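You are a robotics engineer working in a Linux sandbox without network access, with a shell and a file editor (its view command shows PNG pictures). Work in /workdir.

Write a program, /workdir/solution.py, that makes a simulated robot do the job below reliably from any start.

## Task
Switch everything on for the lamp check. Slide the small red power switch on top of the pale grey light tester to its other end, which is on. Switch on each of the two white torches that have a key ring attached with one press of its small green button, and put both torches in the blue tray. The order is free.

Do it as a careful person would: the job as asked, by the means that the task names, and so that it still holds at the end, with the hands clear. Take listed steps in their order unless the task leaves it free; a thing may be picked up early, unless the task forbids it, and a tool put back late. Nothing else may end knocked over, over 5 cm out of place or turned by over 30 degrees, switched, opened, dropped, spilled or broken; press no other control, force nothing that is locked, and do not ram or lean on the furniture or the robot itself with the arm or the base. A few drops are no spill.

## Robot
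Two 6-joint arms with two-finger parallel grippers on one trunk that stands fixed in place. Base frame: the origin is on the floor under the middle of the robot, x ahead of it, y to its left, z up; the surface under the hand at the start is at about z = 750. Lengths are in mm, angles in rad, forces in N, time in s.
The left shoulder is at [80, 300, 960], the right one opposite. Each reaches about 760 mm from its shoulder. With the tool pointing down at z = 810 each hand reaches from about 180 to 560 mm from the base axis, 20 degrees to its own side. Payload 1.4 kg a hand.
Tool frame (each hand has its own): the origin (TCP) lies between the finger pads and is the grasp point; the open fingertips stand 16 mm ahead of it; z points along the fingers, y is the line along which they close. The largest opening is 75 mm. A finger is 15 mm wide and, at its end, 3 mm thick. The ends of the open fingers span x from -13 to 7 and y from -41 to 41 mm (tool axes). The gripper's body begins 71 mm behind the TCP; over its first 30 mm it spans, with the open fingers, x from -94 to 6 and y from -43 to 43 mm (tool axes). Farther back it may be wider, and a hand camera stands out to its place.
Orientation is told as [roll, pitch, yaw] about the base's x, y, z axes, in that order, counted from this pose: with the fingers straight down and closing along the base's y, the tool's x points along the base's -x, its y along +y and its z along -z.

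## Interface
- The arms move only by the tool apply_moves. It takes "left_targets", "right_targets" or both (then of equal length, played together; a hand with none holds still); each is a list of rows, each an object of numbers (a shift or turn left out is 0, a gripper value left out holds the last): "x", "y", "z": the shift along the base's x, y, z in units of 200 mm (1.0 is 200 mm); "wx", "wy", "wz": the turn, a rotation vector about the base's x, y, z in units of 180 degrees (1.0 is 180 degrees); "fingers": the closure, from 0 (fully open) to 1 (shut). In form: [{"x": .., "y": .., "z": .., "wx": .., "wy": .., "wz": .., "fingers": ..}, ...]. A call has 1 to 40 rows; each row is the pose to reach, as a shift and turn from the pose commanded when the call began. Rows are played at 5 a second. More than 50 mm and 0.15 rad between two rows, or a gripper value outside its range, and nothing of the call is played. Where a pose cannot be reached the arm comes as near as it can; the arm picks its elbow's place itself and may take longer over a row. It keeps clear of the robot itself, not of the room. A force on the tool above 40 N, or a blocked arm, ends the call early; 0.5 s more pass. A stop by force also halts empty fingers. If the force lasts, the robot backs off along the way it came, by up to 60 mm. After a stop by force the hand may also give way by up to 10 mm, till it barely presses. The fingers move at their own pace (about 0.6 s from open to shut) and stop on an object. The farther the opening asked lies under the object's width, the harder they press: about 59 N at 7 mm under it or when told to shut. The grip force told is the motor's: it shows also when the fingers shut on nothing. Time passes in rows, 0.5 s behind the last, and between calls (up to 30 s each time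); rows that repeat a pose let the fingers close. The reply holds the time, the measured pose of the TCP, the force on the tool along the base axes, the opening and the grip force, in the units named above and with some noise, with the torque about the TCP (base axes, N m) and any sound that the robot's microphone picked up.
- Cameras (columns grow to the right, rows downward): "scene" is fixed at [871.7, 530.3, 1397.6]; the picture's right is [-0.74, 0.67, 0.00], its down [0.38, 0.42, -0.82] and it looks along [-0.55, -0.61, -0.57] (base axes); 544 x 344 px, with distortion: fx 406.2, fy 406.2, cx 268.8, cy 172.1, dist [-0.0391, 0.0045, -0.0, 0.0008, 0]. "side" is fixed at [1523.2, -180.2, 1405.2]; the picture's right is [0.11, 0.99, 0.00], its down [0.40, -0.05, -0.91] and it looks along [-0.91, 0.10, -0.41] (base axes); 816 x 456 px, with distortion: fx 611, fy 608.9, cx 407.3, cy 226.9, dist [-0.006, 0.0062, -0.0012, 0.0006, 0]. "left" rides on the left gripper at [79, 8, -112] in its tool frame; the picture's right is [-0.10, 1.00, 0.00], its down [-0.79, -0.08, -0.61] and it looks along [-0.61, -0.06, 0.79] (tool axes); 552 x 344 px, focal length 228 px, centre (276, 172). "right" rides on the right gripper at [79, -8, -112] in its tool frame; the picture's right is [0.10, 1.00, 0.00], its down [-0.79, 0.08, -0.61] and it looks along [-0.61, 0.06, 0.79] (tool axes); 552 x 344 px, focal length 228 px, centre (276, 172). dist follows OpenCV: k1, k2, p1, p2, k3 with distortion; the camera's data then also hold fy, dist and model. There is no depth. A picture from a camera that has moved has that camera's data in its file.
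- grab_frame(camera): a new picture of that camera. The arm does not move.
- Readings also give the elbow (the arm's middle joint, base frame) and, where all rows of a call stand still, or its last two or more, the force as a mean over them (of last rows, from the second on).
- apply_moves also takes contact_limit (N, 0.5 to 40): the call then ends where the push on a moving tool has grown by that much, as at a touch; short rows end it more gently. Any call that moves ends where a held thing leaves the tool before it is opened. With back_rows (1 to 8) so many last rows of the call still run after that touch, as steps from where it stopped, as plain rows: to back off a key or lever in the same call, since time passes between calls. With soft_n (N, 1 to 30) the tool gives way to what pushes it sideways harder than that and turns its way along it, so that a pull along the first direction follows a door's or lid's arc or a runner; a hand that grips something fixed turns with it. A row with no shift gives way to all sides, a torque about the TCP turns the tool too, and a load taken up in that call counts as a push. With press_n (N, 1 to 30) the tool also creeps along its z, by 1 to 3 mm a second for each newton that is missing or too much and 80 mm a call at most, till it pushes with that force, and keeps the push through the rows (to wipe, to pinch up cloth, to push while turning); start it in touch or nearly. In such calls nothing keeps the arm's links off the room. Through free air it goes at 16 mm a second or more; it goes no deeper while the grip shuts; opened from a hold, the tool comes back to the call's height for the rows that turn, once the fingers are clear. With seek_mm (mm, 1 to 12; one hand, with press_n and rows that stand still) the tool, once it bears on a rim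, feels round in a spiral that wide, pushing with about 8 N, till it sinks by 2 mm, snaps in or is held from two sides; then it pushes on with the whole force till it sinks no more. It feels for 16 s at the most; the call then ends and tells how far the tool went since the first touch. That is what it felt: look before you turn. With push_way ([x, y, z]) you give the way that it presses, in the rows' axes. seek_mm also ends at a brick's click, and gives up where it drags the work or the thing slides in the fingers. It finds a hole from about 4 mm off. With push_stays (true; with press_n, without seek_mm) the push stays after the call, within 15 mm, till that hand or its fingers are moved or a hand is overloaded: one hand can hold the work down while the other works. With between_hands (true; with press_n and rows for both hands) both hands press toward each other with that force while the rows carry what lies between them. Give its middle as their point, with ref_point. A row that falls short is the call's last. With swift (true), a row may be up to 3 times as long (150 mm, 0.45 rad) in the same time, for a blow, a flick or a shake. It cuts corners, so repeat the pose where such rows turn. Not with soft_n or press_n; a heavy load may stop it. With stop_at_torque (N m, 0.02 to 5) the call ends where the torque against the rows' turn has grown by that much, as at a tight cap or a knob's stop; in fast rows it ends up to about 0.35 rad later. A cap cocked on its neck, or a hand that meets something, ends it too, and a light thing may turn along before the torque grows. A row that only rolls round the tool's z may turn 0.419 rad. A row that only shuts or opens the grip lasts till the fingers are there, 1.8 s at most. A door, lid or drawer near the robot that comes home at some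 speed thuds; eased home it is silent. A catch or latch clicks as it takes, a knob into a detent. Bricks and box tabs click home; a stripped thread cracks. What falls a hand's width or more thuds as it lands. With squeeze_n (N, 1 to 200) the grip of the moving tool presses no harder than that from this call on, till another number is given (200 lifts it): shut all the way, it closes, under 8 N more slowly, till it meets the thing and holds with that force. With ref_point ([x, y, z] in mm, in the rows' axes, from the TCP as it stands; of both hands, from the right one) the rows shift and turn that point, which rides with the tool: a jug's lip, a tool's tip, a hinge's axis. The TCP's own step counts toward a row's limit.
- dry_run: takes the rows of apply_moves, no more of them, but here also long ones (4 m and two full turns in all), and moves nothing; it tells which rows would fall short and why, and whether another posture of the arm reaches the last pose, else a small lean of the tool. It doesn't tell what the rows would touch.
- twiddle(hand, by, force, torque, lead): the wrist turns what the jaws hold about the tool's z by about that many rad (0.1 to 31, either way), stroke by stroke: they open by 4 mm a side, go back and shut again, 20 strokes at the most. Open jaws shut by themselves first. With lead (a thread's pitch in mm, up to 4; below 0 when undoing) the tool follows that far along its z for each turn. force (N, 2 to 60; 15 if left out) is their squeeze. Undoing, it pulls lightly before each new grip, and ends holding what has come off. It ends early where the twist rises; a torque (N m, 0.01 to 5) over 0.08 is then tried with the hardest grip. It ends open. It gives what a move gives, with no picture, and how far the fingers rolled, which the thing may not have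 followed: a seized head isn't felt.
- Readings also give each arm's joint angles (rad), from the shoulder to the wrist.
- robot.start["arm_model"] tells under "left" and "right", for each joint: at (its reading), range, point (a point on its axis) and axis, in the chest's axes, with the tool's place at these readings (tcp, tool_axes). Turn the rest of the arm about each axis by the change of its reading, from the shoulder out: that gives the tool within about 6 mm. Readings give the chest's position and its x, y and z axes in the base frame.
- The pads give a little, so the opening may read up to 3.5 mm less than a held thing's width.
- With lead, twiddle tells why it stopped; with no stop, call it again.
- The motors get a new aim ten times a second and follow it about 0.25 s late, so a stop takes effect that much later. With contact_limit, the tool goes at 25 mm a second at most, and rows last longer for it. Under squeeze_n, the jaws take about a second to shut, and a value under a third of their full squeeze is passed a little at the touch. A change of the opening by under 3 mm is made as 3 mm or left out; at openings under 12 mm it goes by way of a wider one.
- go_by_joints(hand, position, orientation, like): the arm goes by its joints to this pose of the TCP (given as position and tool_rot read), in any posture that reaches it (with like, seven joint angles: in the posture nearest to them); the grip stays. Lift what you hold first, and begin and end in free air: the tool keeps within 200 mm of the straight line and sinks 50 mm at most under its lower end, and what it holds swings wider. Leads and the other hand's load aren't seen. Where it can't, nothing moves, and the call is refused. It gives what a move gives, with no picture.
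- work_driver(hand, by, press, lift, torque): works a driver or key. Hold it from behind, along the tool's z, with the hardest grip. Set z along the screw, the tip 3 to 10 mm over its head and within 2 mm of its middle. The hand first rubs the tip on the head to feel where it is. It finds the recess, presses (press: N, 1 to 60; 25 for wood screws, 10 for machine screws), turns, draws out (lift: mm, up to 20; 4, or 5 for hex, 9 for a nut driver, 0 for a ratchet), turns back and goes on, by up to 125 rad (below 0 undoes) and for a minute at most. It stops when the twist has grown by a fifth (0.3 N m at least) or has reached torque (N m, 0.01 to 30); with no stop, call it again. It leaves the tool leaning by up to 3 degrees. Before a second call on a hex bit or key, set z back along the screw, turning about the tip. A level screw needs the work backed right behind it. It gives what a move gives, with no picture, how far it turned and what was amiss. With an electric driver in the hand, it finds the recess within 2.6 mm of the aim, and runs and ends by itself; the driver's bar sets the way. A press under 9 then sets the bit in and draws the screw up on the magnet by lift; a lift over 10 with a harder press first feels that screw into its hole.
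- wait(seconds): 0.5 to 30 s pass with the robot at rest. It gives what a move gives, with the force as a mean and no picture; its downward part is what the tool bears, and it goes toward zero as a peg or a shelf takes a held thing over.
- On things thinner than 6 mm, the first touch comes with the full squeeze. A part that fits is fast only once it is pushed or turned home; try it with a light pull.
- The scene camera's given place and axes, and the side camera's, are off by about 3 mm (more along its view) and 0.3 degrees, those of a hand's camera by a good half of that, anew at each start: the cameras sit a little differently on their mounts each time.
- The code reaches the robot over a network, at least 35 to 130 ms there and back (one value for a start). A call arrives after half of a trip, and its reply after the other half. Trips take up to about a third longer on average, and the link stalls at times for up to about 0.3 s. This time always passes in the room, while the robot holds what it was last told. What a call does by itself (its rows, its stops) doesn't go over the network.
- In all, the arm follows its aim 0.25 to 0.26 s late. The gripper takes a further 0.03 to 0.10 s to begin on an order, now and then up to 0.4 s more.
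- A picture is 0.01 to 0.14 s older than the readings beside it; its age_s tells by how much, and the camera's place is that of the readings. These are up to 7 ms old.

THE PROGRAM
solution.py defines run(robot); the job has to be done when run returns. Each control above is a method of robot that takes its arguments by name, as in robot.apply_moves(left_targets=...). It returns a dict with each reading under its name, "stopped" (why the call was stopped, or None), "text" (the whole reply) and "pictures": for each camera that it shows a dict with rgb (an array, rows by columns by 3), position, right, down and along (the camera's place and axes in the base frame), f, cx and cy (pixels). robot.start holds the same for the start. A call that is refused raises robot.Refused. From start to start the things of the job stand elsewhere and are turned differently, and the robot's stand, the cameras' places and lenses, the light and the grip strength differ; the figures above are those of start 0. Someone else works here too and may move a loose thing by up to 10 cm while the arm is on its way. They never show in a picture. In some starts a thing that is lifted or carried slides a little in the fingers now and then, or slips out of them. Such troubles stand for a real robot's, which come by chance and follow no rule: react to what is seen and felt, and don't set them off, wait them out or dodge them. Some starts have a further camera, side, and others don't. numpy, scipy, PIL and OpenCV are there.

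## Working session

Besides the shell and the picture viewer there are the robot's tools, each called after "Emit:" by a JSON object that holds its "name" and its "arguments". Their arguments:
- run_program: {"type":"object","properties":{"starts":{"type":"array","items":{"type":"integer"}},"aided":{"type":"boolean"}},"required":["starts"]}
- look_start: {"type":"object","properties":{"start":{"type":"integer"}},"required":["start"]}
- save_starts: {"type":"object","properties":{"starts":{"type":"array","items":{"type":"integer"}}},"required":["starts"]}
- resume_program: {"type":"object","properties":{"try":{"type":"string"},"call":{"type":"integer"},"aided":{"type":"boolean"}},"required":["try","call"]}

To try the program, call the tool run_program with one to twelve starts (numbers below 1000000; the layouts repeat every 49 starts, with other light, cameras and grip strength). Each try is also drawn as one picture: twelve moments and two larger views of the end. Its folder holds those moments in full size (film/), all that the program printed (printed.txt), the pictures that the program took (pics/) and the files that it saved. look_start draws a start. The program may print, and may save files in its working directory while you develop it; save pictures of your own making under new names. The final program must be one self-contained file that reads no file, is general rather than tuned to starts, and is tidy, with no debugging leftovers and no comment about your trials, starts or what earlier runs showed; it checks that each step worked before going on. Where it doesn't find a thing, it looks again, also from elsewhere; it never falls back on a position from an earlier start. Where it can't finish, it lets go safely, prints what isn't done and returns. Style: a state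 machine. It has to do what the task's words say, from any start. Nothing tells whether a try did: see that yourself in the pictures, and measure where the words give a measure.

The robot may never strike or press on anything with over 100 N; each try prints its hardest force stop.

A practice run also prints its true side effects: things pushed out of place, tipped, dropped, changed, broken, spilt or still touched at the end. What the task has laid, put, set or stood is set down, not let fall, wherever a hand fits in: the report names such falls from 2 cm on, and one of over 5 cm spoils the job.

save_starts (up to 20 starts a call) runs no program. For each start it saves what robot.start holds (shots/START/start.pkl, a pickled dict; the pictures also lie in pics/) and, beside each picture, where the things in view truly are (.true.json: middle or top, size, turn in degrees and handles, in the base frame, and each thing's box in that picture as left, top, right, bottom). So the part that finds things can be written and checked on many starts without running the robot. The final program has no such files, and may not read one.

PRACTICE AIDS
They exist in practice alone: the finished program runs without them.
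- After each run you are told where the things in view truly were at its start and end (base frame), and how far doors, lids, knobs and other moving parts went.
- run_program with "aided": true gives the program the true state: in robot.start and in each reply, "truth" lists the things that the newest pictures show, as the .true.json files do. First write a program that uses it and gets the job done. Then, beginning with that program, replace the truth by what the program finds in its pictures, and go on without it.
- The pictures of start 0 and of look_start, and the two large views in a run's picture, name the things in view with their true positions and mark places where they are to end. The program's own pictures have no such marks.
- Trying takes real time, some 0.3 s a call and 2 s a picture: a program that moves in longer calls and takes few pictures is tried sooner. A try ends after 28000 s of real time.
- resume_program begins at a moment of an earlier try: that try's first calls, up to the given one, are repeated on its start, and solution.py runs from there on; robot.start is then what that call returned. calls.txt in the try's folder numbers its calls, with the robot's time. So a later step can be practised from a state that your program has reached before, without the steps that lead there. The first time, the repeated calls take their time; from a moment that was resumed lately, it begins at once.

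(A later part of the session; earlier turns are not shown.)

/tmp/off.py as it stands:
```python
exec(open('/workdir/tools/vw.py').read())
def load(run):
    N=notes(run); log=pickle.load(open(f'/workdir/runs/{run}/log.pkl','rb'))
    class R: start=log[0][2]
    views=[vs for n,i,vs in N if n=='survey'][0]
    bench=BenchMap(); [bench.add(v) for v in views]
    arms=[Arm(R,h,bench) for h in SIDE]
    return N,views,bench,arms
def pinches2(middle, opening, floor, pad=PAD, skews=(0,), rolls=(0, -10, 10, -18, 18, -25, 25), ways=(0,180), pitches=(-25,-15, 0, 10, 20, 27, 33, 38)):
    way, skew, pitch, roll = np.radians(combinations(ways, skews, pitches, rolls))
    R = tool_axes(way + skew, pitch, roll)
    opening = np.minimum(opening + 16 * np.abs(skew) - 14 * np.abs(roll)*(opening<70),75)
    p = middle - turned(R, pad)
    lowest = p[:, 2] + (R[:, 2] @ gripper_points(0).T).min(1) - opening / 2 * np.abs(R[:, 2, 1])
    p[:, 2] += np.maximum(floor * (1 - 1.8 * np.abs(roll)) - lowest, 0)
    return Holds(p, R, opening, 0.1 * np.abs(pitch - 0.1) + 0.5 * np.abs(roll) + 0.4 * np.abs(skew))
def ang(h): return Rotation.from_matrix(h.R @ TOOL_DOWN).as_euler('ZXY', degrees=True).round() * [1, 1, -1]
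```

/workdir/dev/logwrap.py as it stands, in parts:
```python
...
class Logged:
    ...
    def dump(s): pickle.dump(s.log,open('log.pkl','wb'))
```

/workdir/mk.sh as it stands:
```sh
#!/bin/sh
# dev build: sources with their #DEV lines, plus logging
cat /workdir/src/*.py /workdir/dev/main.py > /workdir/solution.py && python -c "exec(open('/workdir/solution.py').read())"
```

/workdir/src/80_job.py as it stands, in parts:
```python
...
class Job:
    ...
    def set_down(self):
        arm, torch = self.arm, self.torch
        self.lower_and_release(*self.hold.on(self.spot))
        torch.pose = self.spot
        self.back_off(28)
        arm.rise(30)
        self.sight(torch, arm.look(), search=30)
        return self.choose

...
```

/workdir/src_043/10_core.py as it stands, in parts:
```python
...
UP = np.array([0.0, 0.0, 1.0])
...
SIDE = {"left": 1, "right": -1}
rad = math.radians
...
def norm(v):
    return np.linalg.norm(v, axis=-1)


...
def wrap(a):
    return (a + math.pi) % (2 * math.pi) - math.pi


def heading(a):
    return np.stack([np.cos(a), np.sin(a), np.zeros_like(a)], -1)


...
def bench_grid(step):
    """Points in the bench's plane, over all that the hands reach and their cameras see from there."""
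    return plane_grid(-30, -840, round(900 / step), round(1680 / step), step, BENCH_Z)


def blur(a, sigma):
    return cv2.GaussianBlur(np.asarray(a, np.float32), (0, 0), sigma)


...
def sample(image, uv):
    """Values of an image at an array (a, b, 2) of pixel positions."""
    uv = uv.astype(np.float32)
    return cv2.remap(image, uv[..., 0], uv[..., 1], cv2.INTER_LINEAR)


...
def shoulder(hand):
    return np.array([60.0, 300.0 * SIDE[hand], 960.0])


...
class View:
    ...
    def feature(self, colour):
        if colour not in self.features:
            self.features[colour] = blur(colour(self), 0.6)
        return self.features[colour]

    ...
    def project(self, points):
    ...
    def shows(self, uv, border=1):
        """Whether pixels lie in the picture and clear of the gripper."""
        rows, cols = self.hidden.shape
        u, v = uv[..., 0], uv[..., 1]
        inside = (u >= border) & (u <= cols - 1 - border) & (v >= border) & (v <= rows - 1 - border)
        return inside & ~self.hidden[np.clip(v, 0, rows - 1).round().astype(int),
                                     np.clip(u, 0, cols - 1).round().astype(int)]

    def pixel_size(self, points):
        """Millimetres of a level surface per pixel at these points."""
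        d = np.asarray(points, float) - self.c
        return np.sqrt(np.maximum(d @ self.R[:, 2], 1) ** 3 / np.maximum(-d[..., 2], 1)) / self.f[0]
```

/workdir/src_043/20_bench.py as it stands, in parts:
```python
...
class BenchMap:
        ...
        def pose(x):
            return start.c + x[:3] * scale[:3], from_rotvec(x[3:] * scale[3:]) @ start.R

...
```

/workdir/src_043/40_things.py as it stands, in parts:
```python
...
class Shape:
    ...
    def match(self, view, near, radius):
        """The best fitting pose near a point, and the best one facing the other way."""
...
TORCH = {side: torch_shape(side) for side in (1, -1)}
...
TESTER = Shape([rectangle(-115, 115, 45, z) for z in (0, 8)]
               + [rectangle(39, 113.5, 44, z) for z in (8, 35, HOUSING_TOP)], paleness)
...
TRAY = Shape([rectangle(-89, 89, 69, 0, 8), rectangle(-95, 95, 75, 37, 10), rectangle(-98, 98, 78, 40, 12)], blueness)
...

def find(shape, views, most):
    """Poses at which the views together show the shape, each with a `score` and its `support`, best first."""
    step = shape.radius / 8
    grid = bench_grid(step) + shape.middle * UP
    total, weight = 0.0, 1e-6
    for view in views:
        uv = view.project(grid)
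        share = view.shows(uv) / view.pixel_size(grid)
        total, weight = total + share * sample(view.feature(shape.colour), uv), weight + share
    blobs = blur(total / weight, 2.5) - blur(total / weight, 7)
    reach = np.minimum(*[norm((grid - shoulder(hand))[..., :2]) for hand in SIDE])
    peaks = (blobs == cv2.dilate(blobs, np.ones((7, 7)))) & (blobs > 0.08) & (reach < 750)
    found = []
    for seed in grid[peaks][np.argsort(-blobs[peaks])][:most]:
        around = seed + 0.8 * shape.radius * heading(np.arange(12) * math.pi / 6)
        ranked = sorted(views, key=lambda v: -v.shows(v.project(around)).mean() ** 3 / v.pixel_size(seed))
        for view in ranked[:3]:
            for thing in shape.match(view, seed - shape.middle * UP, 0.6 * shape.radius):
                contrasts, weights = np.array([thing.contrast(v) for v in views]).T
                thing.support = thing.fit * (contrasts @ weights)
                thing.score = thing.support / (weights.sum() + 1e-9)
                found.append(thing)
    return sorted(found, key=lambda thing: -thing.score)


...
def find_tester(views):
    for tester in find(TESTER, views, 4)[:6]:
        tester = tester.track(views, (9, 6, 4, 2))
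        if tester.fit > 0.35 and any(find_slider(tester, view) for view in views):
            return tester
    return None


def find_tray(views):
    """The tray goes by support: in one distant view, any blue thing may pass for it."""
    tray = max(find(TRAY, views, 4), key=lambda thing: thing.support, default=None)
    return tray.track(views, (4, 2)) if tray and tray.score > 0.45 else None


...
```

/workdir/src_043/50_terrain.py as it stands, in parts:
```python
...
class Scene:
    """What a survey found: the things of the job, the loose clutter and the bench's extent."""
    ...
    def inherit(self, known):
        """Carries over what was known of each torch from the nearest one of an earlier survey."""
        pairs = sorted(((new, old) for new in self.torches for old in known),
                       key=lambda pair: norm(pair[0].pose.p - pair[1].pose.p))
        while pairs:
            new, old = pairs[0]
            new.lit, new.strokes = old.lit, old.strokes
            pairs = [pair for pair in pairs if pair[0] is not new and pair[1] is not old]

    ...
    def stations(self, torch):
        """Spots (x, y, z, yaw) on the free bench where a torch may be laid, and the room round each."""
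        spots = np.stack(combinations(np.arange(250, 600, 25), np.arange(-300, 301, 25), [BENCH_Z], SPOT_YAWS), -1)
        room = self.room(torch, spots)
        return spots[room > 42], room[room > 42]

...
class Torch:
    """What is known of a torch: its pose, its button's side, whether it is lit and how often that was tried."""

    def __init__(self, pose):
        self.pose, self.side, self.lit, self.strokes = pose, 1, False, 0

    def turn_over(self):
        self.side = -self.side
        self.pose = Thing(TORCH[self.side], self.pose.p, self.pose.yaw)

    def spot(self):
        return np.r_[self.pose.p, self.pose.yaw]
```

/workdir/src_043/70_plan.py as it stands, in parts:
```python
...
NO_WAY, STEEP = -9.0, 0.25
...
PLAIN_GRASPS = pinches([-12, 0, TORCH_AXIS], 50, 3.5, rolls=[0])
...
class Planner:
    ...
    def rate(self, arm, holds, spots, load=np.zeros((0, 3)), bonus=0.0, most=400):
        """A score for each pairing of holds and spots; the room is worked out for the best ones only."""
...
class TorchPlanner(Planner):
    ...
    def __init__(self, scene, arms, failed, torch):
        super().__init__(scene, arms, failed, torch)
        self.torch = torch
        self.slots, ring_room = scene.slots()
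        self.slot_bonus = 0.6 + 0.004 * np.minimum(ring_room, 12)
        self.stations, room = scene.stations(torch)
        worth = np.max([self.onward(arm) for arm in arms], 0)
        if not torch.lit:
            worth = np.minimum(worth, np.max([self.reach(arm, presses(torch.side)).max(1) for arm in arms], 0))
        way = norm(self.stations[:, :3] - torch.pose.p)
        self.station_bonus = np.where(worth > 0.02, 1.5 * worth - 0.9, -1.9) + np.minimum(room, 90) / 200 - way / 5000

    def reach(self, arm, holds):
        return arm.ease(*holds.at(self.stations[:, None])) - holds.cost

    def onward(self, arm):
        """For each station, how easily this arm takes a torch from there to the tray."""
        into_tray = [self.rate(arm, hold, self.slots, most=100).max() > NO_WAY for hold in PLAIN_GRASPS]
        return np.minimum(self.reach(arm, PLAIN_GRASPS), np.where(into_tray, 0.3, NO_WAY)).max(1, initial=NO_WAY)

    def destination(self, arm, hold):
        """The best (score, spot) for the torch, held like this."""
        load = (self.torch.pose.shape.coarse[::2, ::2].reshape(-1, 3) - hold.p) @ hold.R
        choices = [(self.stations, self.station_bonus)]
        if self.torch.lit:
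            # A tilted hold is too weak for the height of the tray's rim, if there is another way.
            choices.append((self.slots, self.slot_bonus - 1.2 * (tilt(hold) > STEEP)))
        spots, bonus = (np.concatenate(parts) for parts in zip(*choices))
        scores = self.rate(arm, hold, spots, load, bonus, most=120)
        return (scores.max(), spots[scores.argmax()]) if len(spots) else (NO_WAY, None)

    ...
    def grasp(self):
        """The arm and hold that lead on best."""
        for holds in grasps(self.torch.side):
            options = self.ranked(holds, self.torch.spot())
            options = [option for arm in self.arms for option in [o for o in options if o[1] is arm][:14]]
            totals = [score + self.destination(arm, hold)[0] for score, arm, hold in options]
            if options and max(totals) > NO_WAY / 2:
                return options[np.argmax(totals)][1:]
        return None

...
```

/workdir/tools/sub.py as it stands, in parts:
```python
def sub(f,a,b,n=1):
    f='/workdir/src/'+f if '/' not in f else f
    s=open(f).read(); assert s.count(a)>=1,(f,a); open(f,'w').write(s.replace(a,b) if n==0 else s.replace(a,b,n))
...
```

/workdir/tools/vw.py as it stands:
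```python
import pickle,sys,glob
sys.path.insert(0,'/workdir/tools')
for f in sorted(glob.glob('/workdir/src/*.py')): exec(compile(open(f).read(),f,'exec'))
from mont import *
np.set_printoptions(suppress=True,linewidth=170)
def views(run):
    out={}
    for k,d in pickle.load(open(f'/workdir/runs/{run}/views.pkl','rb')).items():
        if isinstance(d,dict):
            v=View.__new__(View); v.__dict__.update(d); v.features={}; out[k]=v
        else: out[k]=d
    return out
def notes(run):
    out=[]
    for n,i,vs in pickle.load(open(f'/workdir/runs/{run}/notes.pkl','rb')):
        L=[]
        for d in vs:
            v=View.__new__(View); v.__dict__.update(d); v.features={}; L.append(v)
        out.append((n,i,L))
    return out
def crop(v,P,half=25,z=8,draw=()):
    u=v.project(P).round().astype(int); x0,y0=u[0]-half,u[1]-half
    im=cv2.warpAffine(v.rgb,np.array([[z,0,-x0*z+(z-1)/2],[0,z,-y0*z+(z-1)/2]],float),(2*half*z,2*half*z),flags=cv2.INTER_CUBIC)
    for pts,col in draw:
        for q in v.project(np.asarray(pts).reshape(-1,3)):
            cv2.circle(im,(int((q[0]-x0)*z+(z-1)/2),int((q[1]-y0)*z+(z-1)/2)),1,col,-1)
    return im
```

```bash
cd /workdir; cp -r src src_044; python - <<'E'
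import sys; sys.path.insert(0,'tools')
from sub import *
sub('70_plan.py','''        into_tray = [self.rate(arm, hold, self.slots, most=100).max() > NO_WAY for hold in PLAIN_GRASPS]
        return np.minimum(self.reach(arm, PLAIN_GRASPS), np.where(into_tray, 0.3, NO_WAY)).max(1, initial=NO_WAY)

    def destination(self, arm, hold):
        """The best (score, spot) for the torch, held like this."""
        load = (self.torch.pose.shape.coarse[::2, ::2].reshape(-1, 3) - hold.p) @ hold.R
''','''        into_tray = [self.rate(arm, hold, self.slots, self.load(hold), most=120).max() for hold in PLAIN_GRASPS]
        return np.minimum(self.reach(arm, PLAIN_GRASPS), 0.2 + np.array(into_tray)).max(1, initial=NO_WAY)

    def load(self, hold):
        return (self.torch.pose.shape.coarse[::2, ::2].reshape(-1, 3) - hold.p) @ hold.R

    def destination(self, arm, hold):
        """The best (score, spot) for the torch, held like this."""
''')
sub('70_plan.py','self.rate(arm, hold, spots, load, bonus, most=120)','self.rate(arm, hold, spots, self.load(hold), bonus, most=120)')
sub('70_plan.py','''- way / 5000
''','''- way / 5000
        for stop in torch.stops:
            self.station_bonus -= 0.3 * (norm(self.stations[:, :3] - stop.p) < 70) * \\
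                (np.abs(wrap(self.stations[:, 3] - stop.yaw)) < 0.7)
''')
sub('70_plan.py','''        """The arm and hold that lead on best."""''','''        """The arm and hold that lead on best, of each arm's best rated holds and its plain ones."""''')
sub('70_plan.py','''            options = [option for arm in self.arms for option in [o for o in options if o[1] is arm][:14]]
''','''            options = [option for arm in self.arms for i, option in enumerate(o for o in options if o[1] is arm)
                       if i < 14 or abs(option[2].R[1, 1]) > 0.999]
''')
sub('50_terrain.py','new.lit, new.strokes = old.lit, old.strokes','new.lit, new.strokes, new.stops = old.lit, old.strokes, old.stops')
sub('50_terrain.py','''    """What is known of a torch: its pose, its button's side, whether it is lit and how often that was tried."""
''','''    """What is known of a torch: pose, button side, whether it is lit, how often that was tried, where it was laid."""
''')
sub('50_terrain.py','self.pose, self.side, self.lit, self.strokes = pose, 1, False, 0','self.pose, self.side, self.lit, self.strokes, self.stops = pose, 1, False, 0, []')
sub('80_job.py','''        torch.pose = self.spot
''','''        torch.pose = self.spot
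        torch.stops.append(self.spot)
''')
E
nproc; free -g | head -2
cat > /tmp/scenes.py <<'E'
exec(open('/tmp/off.py').read())
import os,io,contextlib,multiprocessing as mp
runs={}
for d in sorted(glob.glob('/workdir/runs/0[34]*_start*')):
    if os.path.exists(d+'/notes.pkl'): runs[int(d.split('start')[-1])%49]=os.path.basename(d)
def one(k):
    cv2.setNumThreads(1)
    with contextlib.redirect_stdout(io.StringIO()):
        N,views,bench,arms=load(runs[k]); S=Scene(views,bench)
    g=lambda t:t and (t.p,t.yaw)
    return k,dict(run=runs[k],tester=g(S.tester),tray=g(S.tray),torches=[g(t.pose) for t in S.torches],clutter=S.clutter.heights,printed=S.printed)
if __name__=='__main__':
    print(sorted(set(range(49))-set(runs)))
    with mp.Pool(os.cpu_count()) as p: D=dict(p.map(one,sorted(runs)))
    pickle.dump(D,open('/tmp/scenes.pkl','wb')); print({k:len(d['torches']) for k,d in D.items() if len(d['torches'])!=2 or not d['tray'] or not d['tester']})
E
OMP_NUM_THREADS=1 OPENBLAS_NUM_THREADS=1 timeout 570 python /tmp/scenes.py
```

```text
2
               total        used        free      shared  buff/cache   available
Mem:               3           0           2           0           0           3
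[31, 32, 33, 34, 37, 38, 39, 40, 41, 42, 43, 45, 46, 47]
{18: 2, 35: 2, 44: 1}
```

```bash
cd /workdir; python - <<'E'
import pickle
D=pickle.load(open('/tmp/scenes.pkl','rb'))
for k in (18,35,44): print(k,{a:b for a,b in D[k].items() if a not in('clutter','printed')})
E
for r in 043_start93; do head -20 runs/$r/dbg.txt | cut -c1-220; done; for k in 18 35; do r=$(python -c "import pickle;print(pickle.load(open('/tmp/scenes.pkl','rb'))[$k]['run'])"); head -14 runs/$r/dbg.txt | cut -c1-220; done
```

```text
18 {'run': '039_start165', 'tester': None, 'tray': (array([ 433.45281678, -261.19022323,  750.        ]), np.float64(4.208879755573186)), 'torches': [(array([524.80157842,  92.52870856, 750.        ]), np.float64(2.723163889666866)), (array([597.6471452 , -44.61841435, 750.        ]), np.float64(0.9027352286641482))]}
35 {'run': '038_start133', 'tester': None, 'tray': (array([ 441.6047059 , -128.73699236,  750.        ]), np.float64(1.8886525808049346)), 'torches': [(array([ 4.56679776e+02, -1.75621571e-01,  7.50000000e+02]), np.float64(3.1547909683221182)), (array([620.3308214 , 120.85149957, 750.        ]), np.float64(3.7478526137279196))]}
44 {'run': '043_start93', 'tester': (array([135.24750816, 493.98333966, 750.        ]), np.float64(0.7728716855489233)), 'tray': (array([377.35139245,  52.50004654, 750.        ]), np.float64(2.2702058372466984)), 'torches': [(array([385.0907229 , 402.42735274, 750.        ]), np.float64(2.435550524099068))]}
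/workdir/runs/043_start93
chart scene 2 (array([ -2.7, -13.7,  -6.2]), array([ 0.98, -0.21, -0.5 ]))
chart side 2 (array([  6.6, -11.7,  10.8]), array([ 0.12, -0.21, -0.37]))
      cand [385. 402. 750.] 140 0.72 0.16 False
      cand [382. 403. 750.] 139 0.68 0.16 False
      cand [240. 333. 750.] -151 0.61 0.82 False
      cand [377. 409. 750.] -37 0.42 0.13 False
      cand [448. 538. 750.] 147 0.4 0.12 False
      cand [369. 408. 750.] -34 0.37 0.12 False
      cand [348. 532. 750.] 81 0.37 0.11 False
      cand [347. 538. 750.] -98 0.35 0.21 False
      cand [681. 642. 750.] 147 0.34 0.19 False
      cand [677. 643. 750.] 141 0.29 0.22 False
[0] survey
      cand [385. 402. 750.] 140 0.72 0.89 False
      cand [240. 333. 750.] -152 0.7 0.0 True
    [(array([135.2, 494. , 750. ]), 44.3), (array([377.4,  52.5, 750. ]), 130.1), (array([385.1, 402.4, 750. ]), 139.5), (array([239.8, 332.6, 750. ]), -151.6)] [False, False]
[40] choose
[40] slide
   tester [134.7 492.3 750. ] 45.9 0.67 (array([195.3, 512.9, 812. ]), -0.0, 1.0) True 19
/workdir/runs/039_start165
chart scene 2 (array([ 0.1,  4.2, -5.2]), array([-0.31,  0.02, -0.13]))
chart side 2 (array([-4.1,  4.2, -0. ]), array([-0.23,  0.09,  0.23]))
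      cand [596. -45. 750.] 53 0.65 0.89 False
      cand [525.  93. 750.] 157 0.61 0.79 False
[0] survey
      cand [525.  92. 750.] 156 0.68 1.0 True
      cand [598. -45. 750.] 52 0.62 1.0 True
    [(array([539.2, 200.1, 750. ]), 0.3), (array([ 433.4, -261.1,  750. ]), -118.9), (array([524.8,  92.5, 750. ]), 156.0), (array([597.7, -44.6, 750. ]), 51.7)] [False, False]
[31] choose
[31] slide
   tester [536.8 200.  750. ] 0.2 0.85 (array([595.9, 171.6, 812. ]), 1.9, 1.0) True 19
   tester [536.3 200.2 750. ] 0.1 0.81 (array([595.9, 171.7, 812. ]), 2.5, 1.0) True 24
   tester [535.9 200.3 750. ] 0.3 0.56 (array([595.4, 171.8, 812. ]), 2.4, 1.0) True 29
/workdir/runs/038_start133
chart scene 2 (array([-3.5,  1.2,  6.6]), array([-0.04,  0.03,  0.04]))
chart side 2 (array([-6. ,  1.6,  2.3]), array([ 0.23, -0.1 , -0.05]))
      cand [620. 121. 750.] -145 0.58 1.0 False
      cand [457.  -0. 750.] -179 0.5 0.92 False
[0] survey
      cand [457.  -0. 750.] -179 0.57 0.96 True
      cand [620. 121. 750.] -145 0.54 1.0 True
    [(array([490.4, 250.9, 750. ]), -0.6), (array([ 441.6, -128.7,  750. ]), 108.2), (array([456.7,  -0.2, 750. ]), -179.2), (array([620.4, 120.9, 750. ]), -145.2)] [False, False]
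[34] choose
[34] slide
   tester [488.7 250.4 750. ] -0.1 0.97 (array([546.5, 221.6, 812. ]), 0.9, 1.0) True 19
   tester [488.4 250.1 750. ] -0.0 0.9 (array([546.5, 221.5, 812. ]), 1.1, 1.0) True 23
   tester [487.9 250.1 750. ] -0.1 0.83 (array([546.5, 221.4, 812. ]), 1.6, 1.0) True 30
```

```bash
cd /workdir; cat > /tmp/seeds.py <<'E'
exec(open('/tmp/off.py').read())
D=pickle.load(open('/tmp/scenes.pkl','rb'))
def seeds(shape,views):
    step = shape.radius / 8
    grid = bench_grid(step) + shape.middle * UP
    total, weight = 0.0, 1e-6
    for view in views:
        uv = view.project(grid)
        share = view.shows(uv) / view.pixel_size(grid)
        total, weight = total + share * sample(view.feature(shape.colour), uv), weight + share
    blobs = blur(total / weight, 2.5) - blur(total / weight, 7)
    reach = np.minimum(*[norm((grid - shoulder(hand))[..., :2]) for hand in SIDE])
    peaks = (blobs == cv2.dilate(blobs, np.ones((7, 7)))) & (blobs > 0.08) & (reach < 750)
    o=np.argsort(-blobs[peaks])
    return grid[peaks][o],blobs[peaks][o],reach[peaks][o]
if __name__=='__main__':
  for k in sorted(D):
    d=D[k]; views=[vs for n,i,vs in notes(d['run']) if n=='survey'][0]
    T=open(f"/workdir/runs/{d['run']}/dbg.txt").read()
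    import re
    l=[x for x in T.split('\n') if x.startswith('    [(array')][0]; P=eval(l.split('] [')[0].strip()+']',{'array':np.array})
    s,b,r=seeds(TESTER,views); i=np.argmin(norm(s[:,:2]-P[0][0][:2]))
    s2,b2,r2=seeds(TORCH[1],views); j=[int(np.argmin(norm(s2[:,:2]-p[0][:2]))) for p in P[2:]]
    s3,b3,r3=seeds(TRAY,views); m=np.argmin(norm(s3[:,:2]-P[1][0][:2]))
    print(k,'tester rank',i,'of',len(s),b[i].round(2),[tuple(x[:2].round().astype(int).tolist()) for x in s[:i]],'torch',j,'of',len(s2),'tray',m)
E
python /tmp/seeds.py
```

```text
0 tester rank 5 of 14 0.28 [(232, -501), (-30, -517), (771, -378), (586, 269), (571, -532)] torch [0, 2] of 77 tray 0
1 tester rank 3 of 18 0.31 [(725, -316), (524, 315), (355, 823)] torch [1, 0] of 88 tray 0
2 tester rank 3 of 15 0.29 [(771, -424), (571, 207), (648, 684)] torch [0, 1] of 82 tray 1
3 tester rank 5 of 15 0.27 [(678, -717), (771, -332), (586, 330), (-30, -470), (401, 792)] torch [0, 1] of 85 tray 1
4 tester rank 2 of 14 0.33 [(725, -378), (524, 269)] torch [2, 9] of 89 tray 0
5 tester rank 0 of 14 0.36 [] torch [0, 1] of 83 tray 0
6 tester rank 1 of 15 0.29 [(632, 330)] torch [1, 0] of 77 tray 0
7 tester rank 4 of 18 0.3 [(-30, -840), (632, 269), (-30, 222), (432, 731)] torch [0, 1] of 78 tray 1
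8 tester rank 1 of 16 0.34 [(725, -332)] torch [0, 1] of 93 tray 0
9 tester rank 1 of 14 0.28 [(632, 315)] torch [0, 1] of 82 tray 0
10 tester rank 3 of 18 0.32 [(648, 715), (571, 207), (771, -424)] torch [0, 1] of 92 tray 0
11 tester rank 3 of 17 0.31 [(447, -840), (694, 684), (617, 207)] torch [3, 2] of 83 tray 0
12 tester rank 1 of 16 0.37 [(725, -378)] torch [0, 1] of 97 tray 0
13 tester rank 2 of 16 0.35 [(586, 823), (725, -393)] torch [0, 1] of 97 tray 0
14 tester rank 0 of 14 0.36 [] torch [1, 2] of 76 tray 0
15 tester rank 2 of 17 0.36 [(309, 823), (571, 808)] torch [2, 1] of 103 tray 0
16 tester rank 1 of 17 0.35 [(201, -162)] torch [1, 2] of 108 tray 0
17 tester rank 3 of 14 0.29 [(632, 746), (586, 269), (771, -378)] torch [0, 1] of 77 tray 0
18 tester rank 4 of 14 0.33 [(663, 669), (-30, 530), (201, 161), (247, 453)] torch [2, 1] of 72 tray 0
19 tester rank 0 of 14 0.35 [] torch [0, 1] of 88 tray 0
20 tester rank 4 of 15 0.29 [(771, -378), (586, 269), (-30, 700), (201, -147)] torch [1, 2] of 88 tray 1
21 tester rank 0 of 16 0.32 [] torch [2, 0] of 76 tray 0
22 tester rank 2 of 14 0.3 [(694, 700), (632, 222)] torch [0, 1] of 75 tray 0
23 tester rank 1 of 16 0.34 [(725, -378)] torch [0, 1] of 93 tray 0
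24 tester rank 2 of 13 0.32 [(771, -378), (370, -840)] torch [1, 2] of 83 tray 0
25 tester rank 4 of 15 0.31 [(771, -316), (201, -178), (571, 315), (201, 176)] torch [0, 1] of 91 tray 0
26 tester rank 1 of 13 0.31 [(771, -332)] torch [0, 1] of 80 tray 1
27 tester rank 0 of 14 0.36 [] torch [0, 1] of 72 tray 0
28 tester rank 2 of 13 0.31 [(571, 207), (771, -409)] torch [0, 1] of 79 tray 0
29 tester rank 1 of 10 0.35 [(694, 684)] torch [2, 3] of 78 tray 0
30 tester rank 1 of 14 0.31 [(263, -594)] torch [1, 0] of 78 tray 0
35 tester rank 5 of 14 0.27 [(632, 731), (216, -193), (216, 176), (771, -378), (586, 269)] torch [2, 3] of 86 tray 0
36 tester rank 3 of 17 0.35 [(771, -378), (401, -840), (648, 700)] torch [1, 8] of 76 tray 0
44 tester rank 0 of 14 0.41 [] torch [1, 0] of 59 tray 0
48 tester rank 5 of 17 0.24 [(401, 823), (771, -332), (586, 315), (216, -301), (186, -147)] torch [1, 0] of 81 tray 0
```

```bash
cd /workdir; cat > /tmp/tst.py <<'E'
exec(open('/tmp/off.py').read())
import re,time,multiprocessing as mp
D=pickle.load(open('/tmp/scenes.pkl','rb'))
def one(k):
    cv2.setNumThreads(1)
    d=D[k]; views=[vs for n,i,vs in notes(d['run']) if n=='survey'][0]
    T=open(f"/workdir/runs/{d['run']}/dbg.txt").read()
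    l=[x for x in T.split('\n') if x.startswith('    [(array')][0]; P=eval(l.split('] [')[0].strip()+']',{'array':np.array})
    t=time.time(); F=find(TESTER,views,10); t=time.time()-t
    ok=lambda c:norm(c.p-P[0][0])<15 and abs(wrap(c.yaw-rad(P[0][1])))<0.2
    G=sorted(F,key=lambda c:-c.support)
    return k,round(t,1),[i for i,c in enumerate(F) if ok(c)][:4],[i for i,c in enumerate(G) if ok(c)][:4],len(F)
with mp.Pool(2) as p:
    for r in p.imap(one,sorted(D)): print(r)
E
OMP_NUM_THREADS=1 OPENBLAS_NUM_THREADS=1 python /tmp/tst.py
```

```text
(0, 1.9, [0, 1, 2, 3], [0, 1, 2, 3], 35)
(1, 1.9, [0, 1, 2, 3], [0, 1, 2, 3], 37)
(2, 1.8, [0, 1, 2], [0, 1, 2], 38)
(3, 2.0, [0, 1, 2, 3], [0, 1, 2, 3], 39)
(4, 1.7, [0, 1, 2, 3], [0, 1, 2, 3], 34)
(5, 1.6, [0], [0], 29)
(6, 1.6, [0, 1, 2], [0, 1, 2], 29)
(7, 1.6, [0, 1, 2, 3], [0, 1, 2, 3], 30)
(8, 1.7, [0, 1, 2], [0, 1, 2], 32)
(9, 1.7, [0, 1, 2, 3], [0, 1, 2, 3], 28)
(10, 1.7, [0, 1, 2, 3], [0, 1, 2, 3], 30)
(11, 1.8, [0, 1, 2, 3], [0, 1, 2, 3], 31)
(12, 1.6, [0, 1], [0, 1], 30)
(13, 1.6, [0, 1], [0, 1], 30)
(14, 1.5, [0], [0], 29)
(15, 1.7, [0, 1, 2], [0, 1, 2], 33)
(16, 1.8, [], [], 33)
(17, 1.9, [0, 1, 2, 3], [0, 1, 2, 3], 36)
(18, 1.7, [], [], 32)
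(19, 1.6, [0], [0], 26)
(20, 1.9, [0, 1, 2, 3], [0, 1, 2, 3], 34)
(21, 1.7, [0, 1], [0, 1], 32)
(22, 1.6, [0, 1, 2], [0, 1, 2], 27)
(23, 1.7, [0, 1, 2], [0, 1, 2], 31)
(24, 1.7, [1], [0], 33)
(25, 1.7, [0, 1, 2, 3], [0, 1, 2, 3], 32)
(26, 1.6, [0, 1, 2], [0, 1, 2], 32)
(27, 1.5, [0, 1], [0, 1], 28)
(28, 1.6, [0, 1, 2, 3], [0, 1, 2, 3], 35)
(29, 1.3, [0, 1], [0, 1], 26)
(30, 1.4, [0, 1], [0, 1], 29)
(35, 1.6, [0, 1, 2, 3], [0, 1, 2, 3], 35)
(36, 1.4, [0], [0], 31)
(44, 1.2, [0, 3], [2, 5], 22)
(48, 1.5, [0, 1, 2, 3], [0, 1, 2, 3], 32)
```

```bash
cd /workdir; cat > /tmp/tst2.py <<'E'
exec(open('/tmp/seeds.py').read().split("if __name__")[0])
import re
for k in (16,18):
    d=D[k]; views=[vs for n,i,vs in notes(d['run']) if n=='survey'][0]
    T=open(f"/workdir/runs/{d['run']}/dbg.txt").read()
    l=[x for x in T.split('\n') if x.startswith('    [(array')][0]; P=eval(l.split('] [')[0].strip()+']',{'array':np.array})
    print(k,P[0]); s,b,r=seeds(TESTER,views)
    for seed in s[:10]:
        if norm(seed[:2]-P[0][0][:2])>130: continue
        around = seed + 0.8 * TESTER.radius * heading(np.arange(12) * math.pi / 6)
        ranked = sorted(range(len(views)), key=lambda i: -views[i].shows(views[i].project(around)).mean() ** 3 / views[i].pixel_size(seed))
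        print(' seed',seed.round(),ranked,len(views))
        for i in ranked:
            print('   ',i,[(t.p[:2].round().tolist(),round(math.degrees(wrap(t.yaw))),round(t.fit,2)) for t in TESTER.match(views[i],seed-TESTER.middle*UP,0.6*TESTER.radius)])
E
python /tmp/tst2.py
```

```text
16 (array([490.8, 251.7, 750. ]), -1.0)
 seed [586. 269. 781.] [5, 3, 1, 0, 4, 6, 2] 7
    5 [([510.0, 253.0], -1, np.float64(0.52)), ([520.0, 268.0], -144, np.float64(0.17))]
    3 [([586.0, 322.0], -108, np.float64(0.48))]
    1 [([606.0, 264.0], -139, np.float64(0.21))]
    0 [([502.0, 252.0], -1, np.float64(0.61))]
    4 [([494.0, 260.0], -7, np.float64(0.62))]
    6 [([484.0, 250.0], 1, np.float64(0.74))]
    2 [([506.0, 256.0], -6, np.float64(0.44)), ([508.0, 263.0], 179, np.float64(0.29))]
18 (array([539.2, 200.1, 750. ]), 0.3)
 seed [632. 222. 781.] [1, 3, 4, 0, 6, 5, 2] 7
    1 [([625.0, 198.0], 178, np.float64(0.3))]
    3 [([639.0, 261.0], -117, np.float64(0.37))]
    4 [([628.0, 282.0], -99, np.float64(0.49)), ([672.0, 263.0], 71, np.float64(0.18))]
    0 [([545.0, 201.0], -180, np.float64(0.45)), ([554.0, 206.0], 0, 0.0)]
    6 [([533.0, 200.0], 0, np.float64(0.73))]
    5 [([541.0, 199.0], 1, np.float64(0.74)), ([542.0, 196.0], 171, np.float64(0.25))]
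    2 [([549.0, 247.0], -145, np.float64(0.28)), ([554.0, 211.0], 0, 0.0)]
```

```bash
cd /workdir; python - <<'E'
import sys; sys.path.insert(0,'tools')
from sub import *
sub('40_things.py','''def find(shape, views, most):
    """Poses at which the views together show the shape, each with a `score` and its `support`, best first."""
''','''def find(shape, views, most, looks=3):
    """Poses at which the views together show the shape, each with a `score` and its `support`, best first.

    The `most` promising places are examined, each in the `looks` pictures that show it best.
    """
''')
sub('40_things.py','ranked[:3]','ranked[:looks]')
sub('40_things.py','find(TESTER, views, 4)[:6]','find(TESTER, views, 10, looks=8)[:10]')
sub('40_things.py','find(TRAY, views, 4)','find(TRAY, views, 5)')
E
cat > /tmp/tst3.py <<'E'
exec(open('/tmp/off.py').read())
import re,time,os,multiprocessing as mp
runs=[os.path.basename(d) for d in sorted(glob.glob('/workdir/runs/0[34]*_start*')) if os.path.exists(d+'/notes.pkl')]
runs=[r for r in runs if r[:3] in ('038','039','043','044','037','036')]
def one(run):
    cv2.setNumThreads(1)
    SV=[vs for n,i,vs in notes(run) if n=='survey']
    T=open(f"/workdir/runs/{run}/dbg.txt").read()
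    L=[x for x in T.split('\n') if x.startswith('    [(array')]
    out=[]
    for views,l in ((SV[0],L[0]),(SV[-1],L[-1])):
        P=eval(l.split('] [')[0].strip()+']',{'array':np.array})
        t=time.time(); a=find_tester(views); t=time.time()-t; b=find_tray(views)
        out.append((a and round(float(norm(a.p-P[0][0]))),b and round(float(norm(b.p-P[1][0]))),round(t)))
    return run,out
with mp.Pool(2) as p:
    R=p.map(one,runs)
print(len(R),[r for r in R if any(x is None or x>5 for o in r[1] for x in o[:2])],np.mean([o[2] for r in R for o in r[1]]))
E
OMP_NUM_THREADS=1 OPENBLAS_NUM_THREADS=1 python /tmp/tst3.py
```

```text
53 [] 3.2735849056603774
```

```bash
cd /workdir; ./mk.sh; cp -r src src_045
```

```text
(no output)
```

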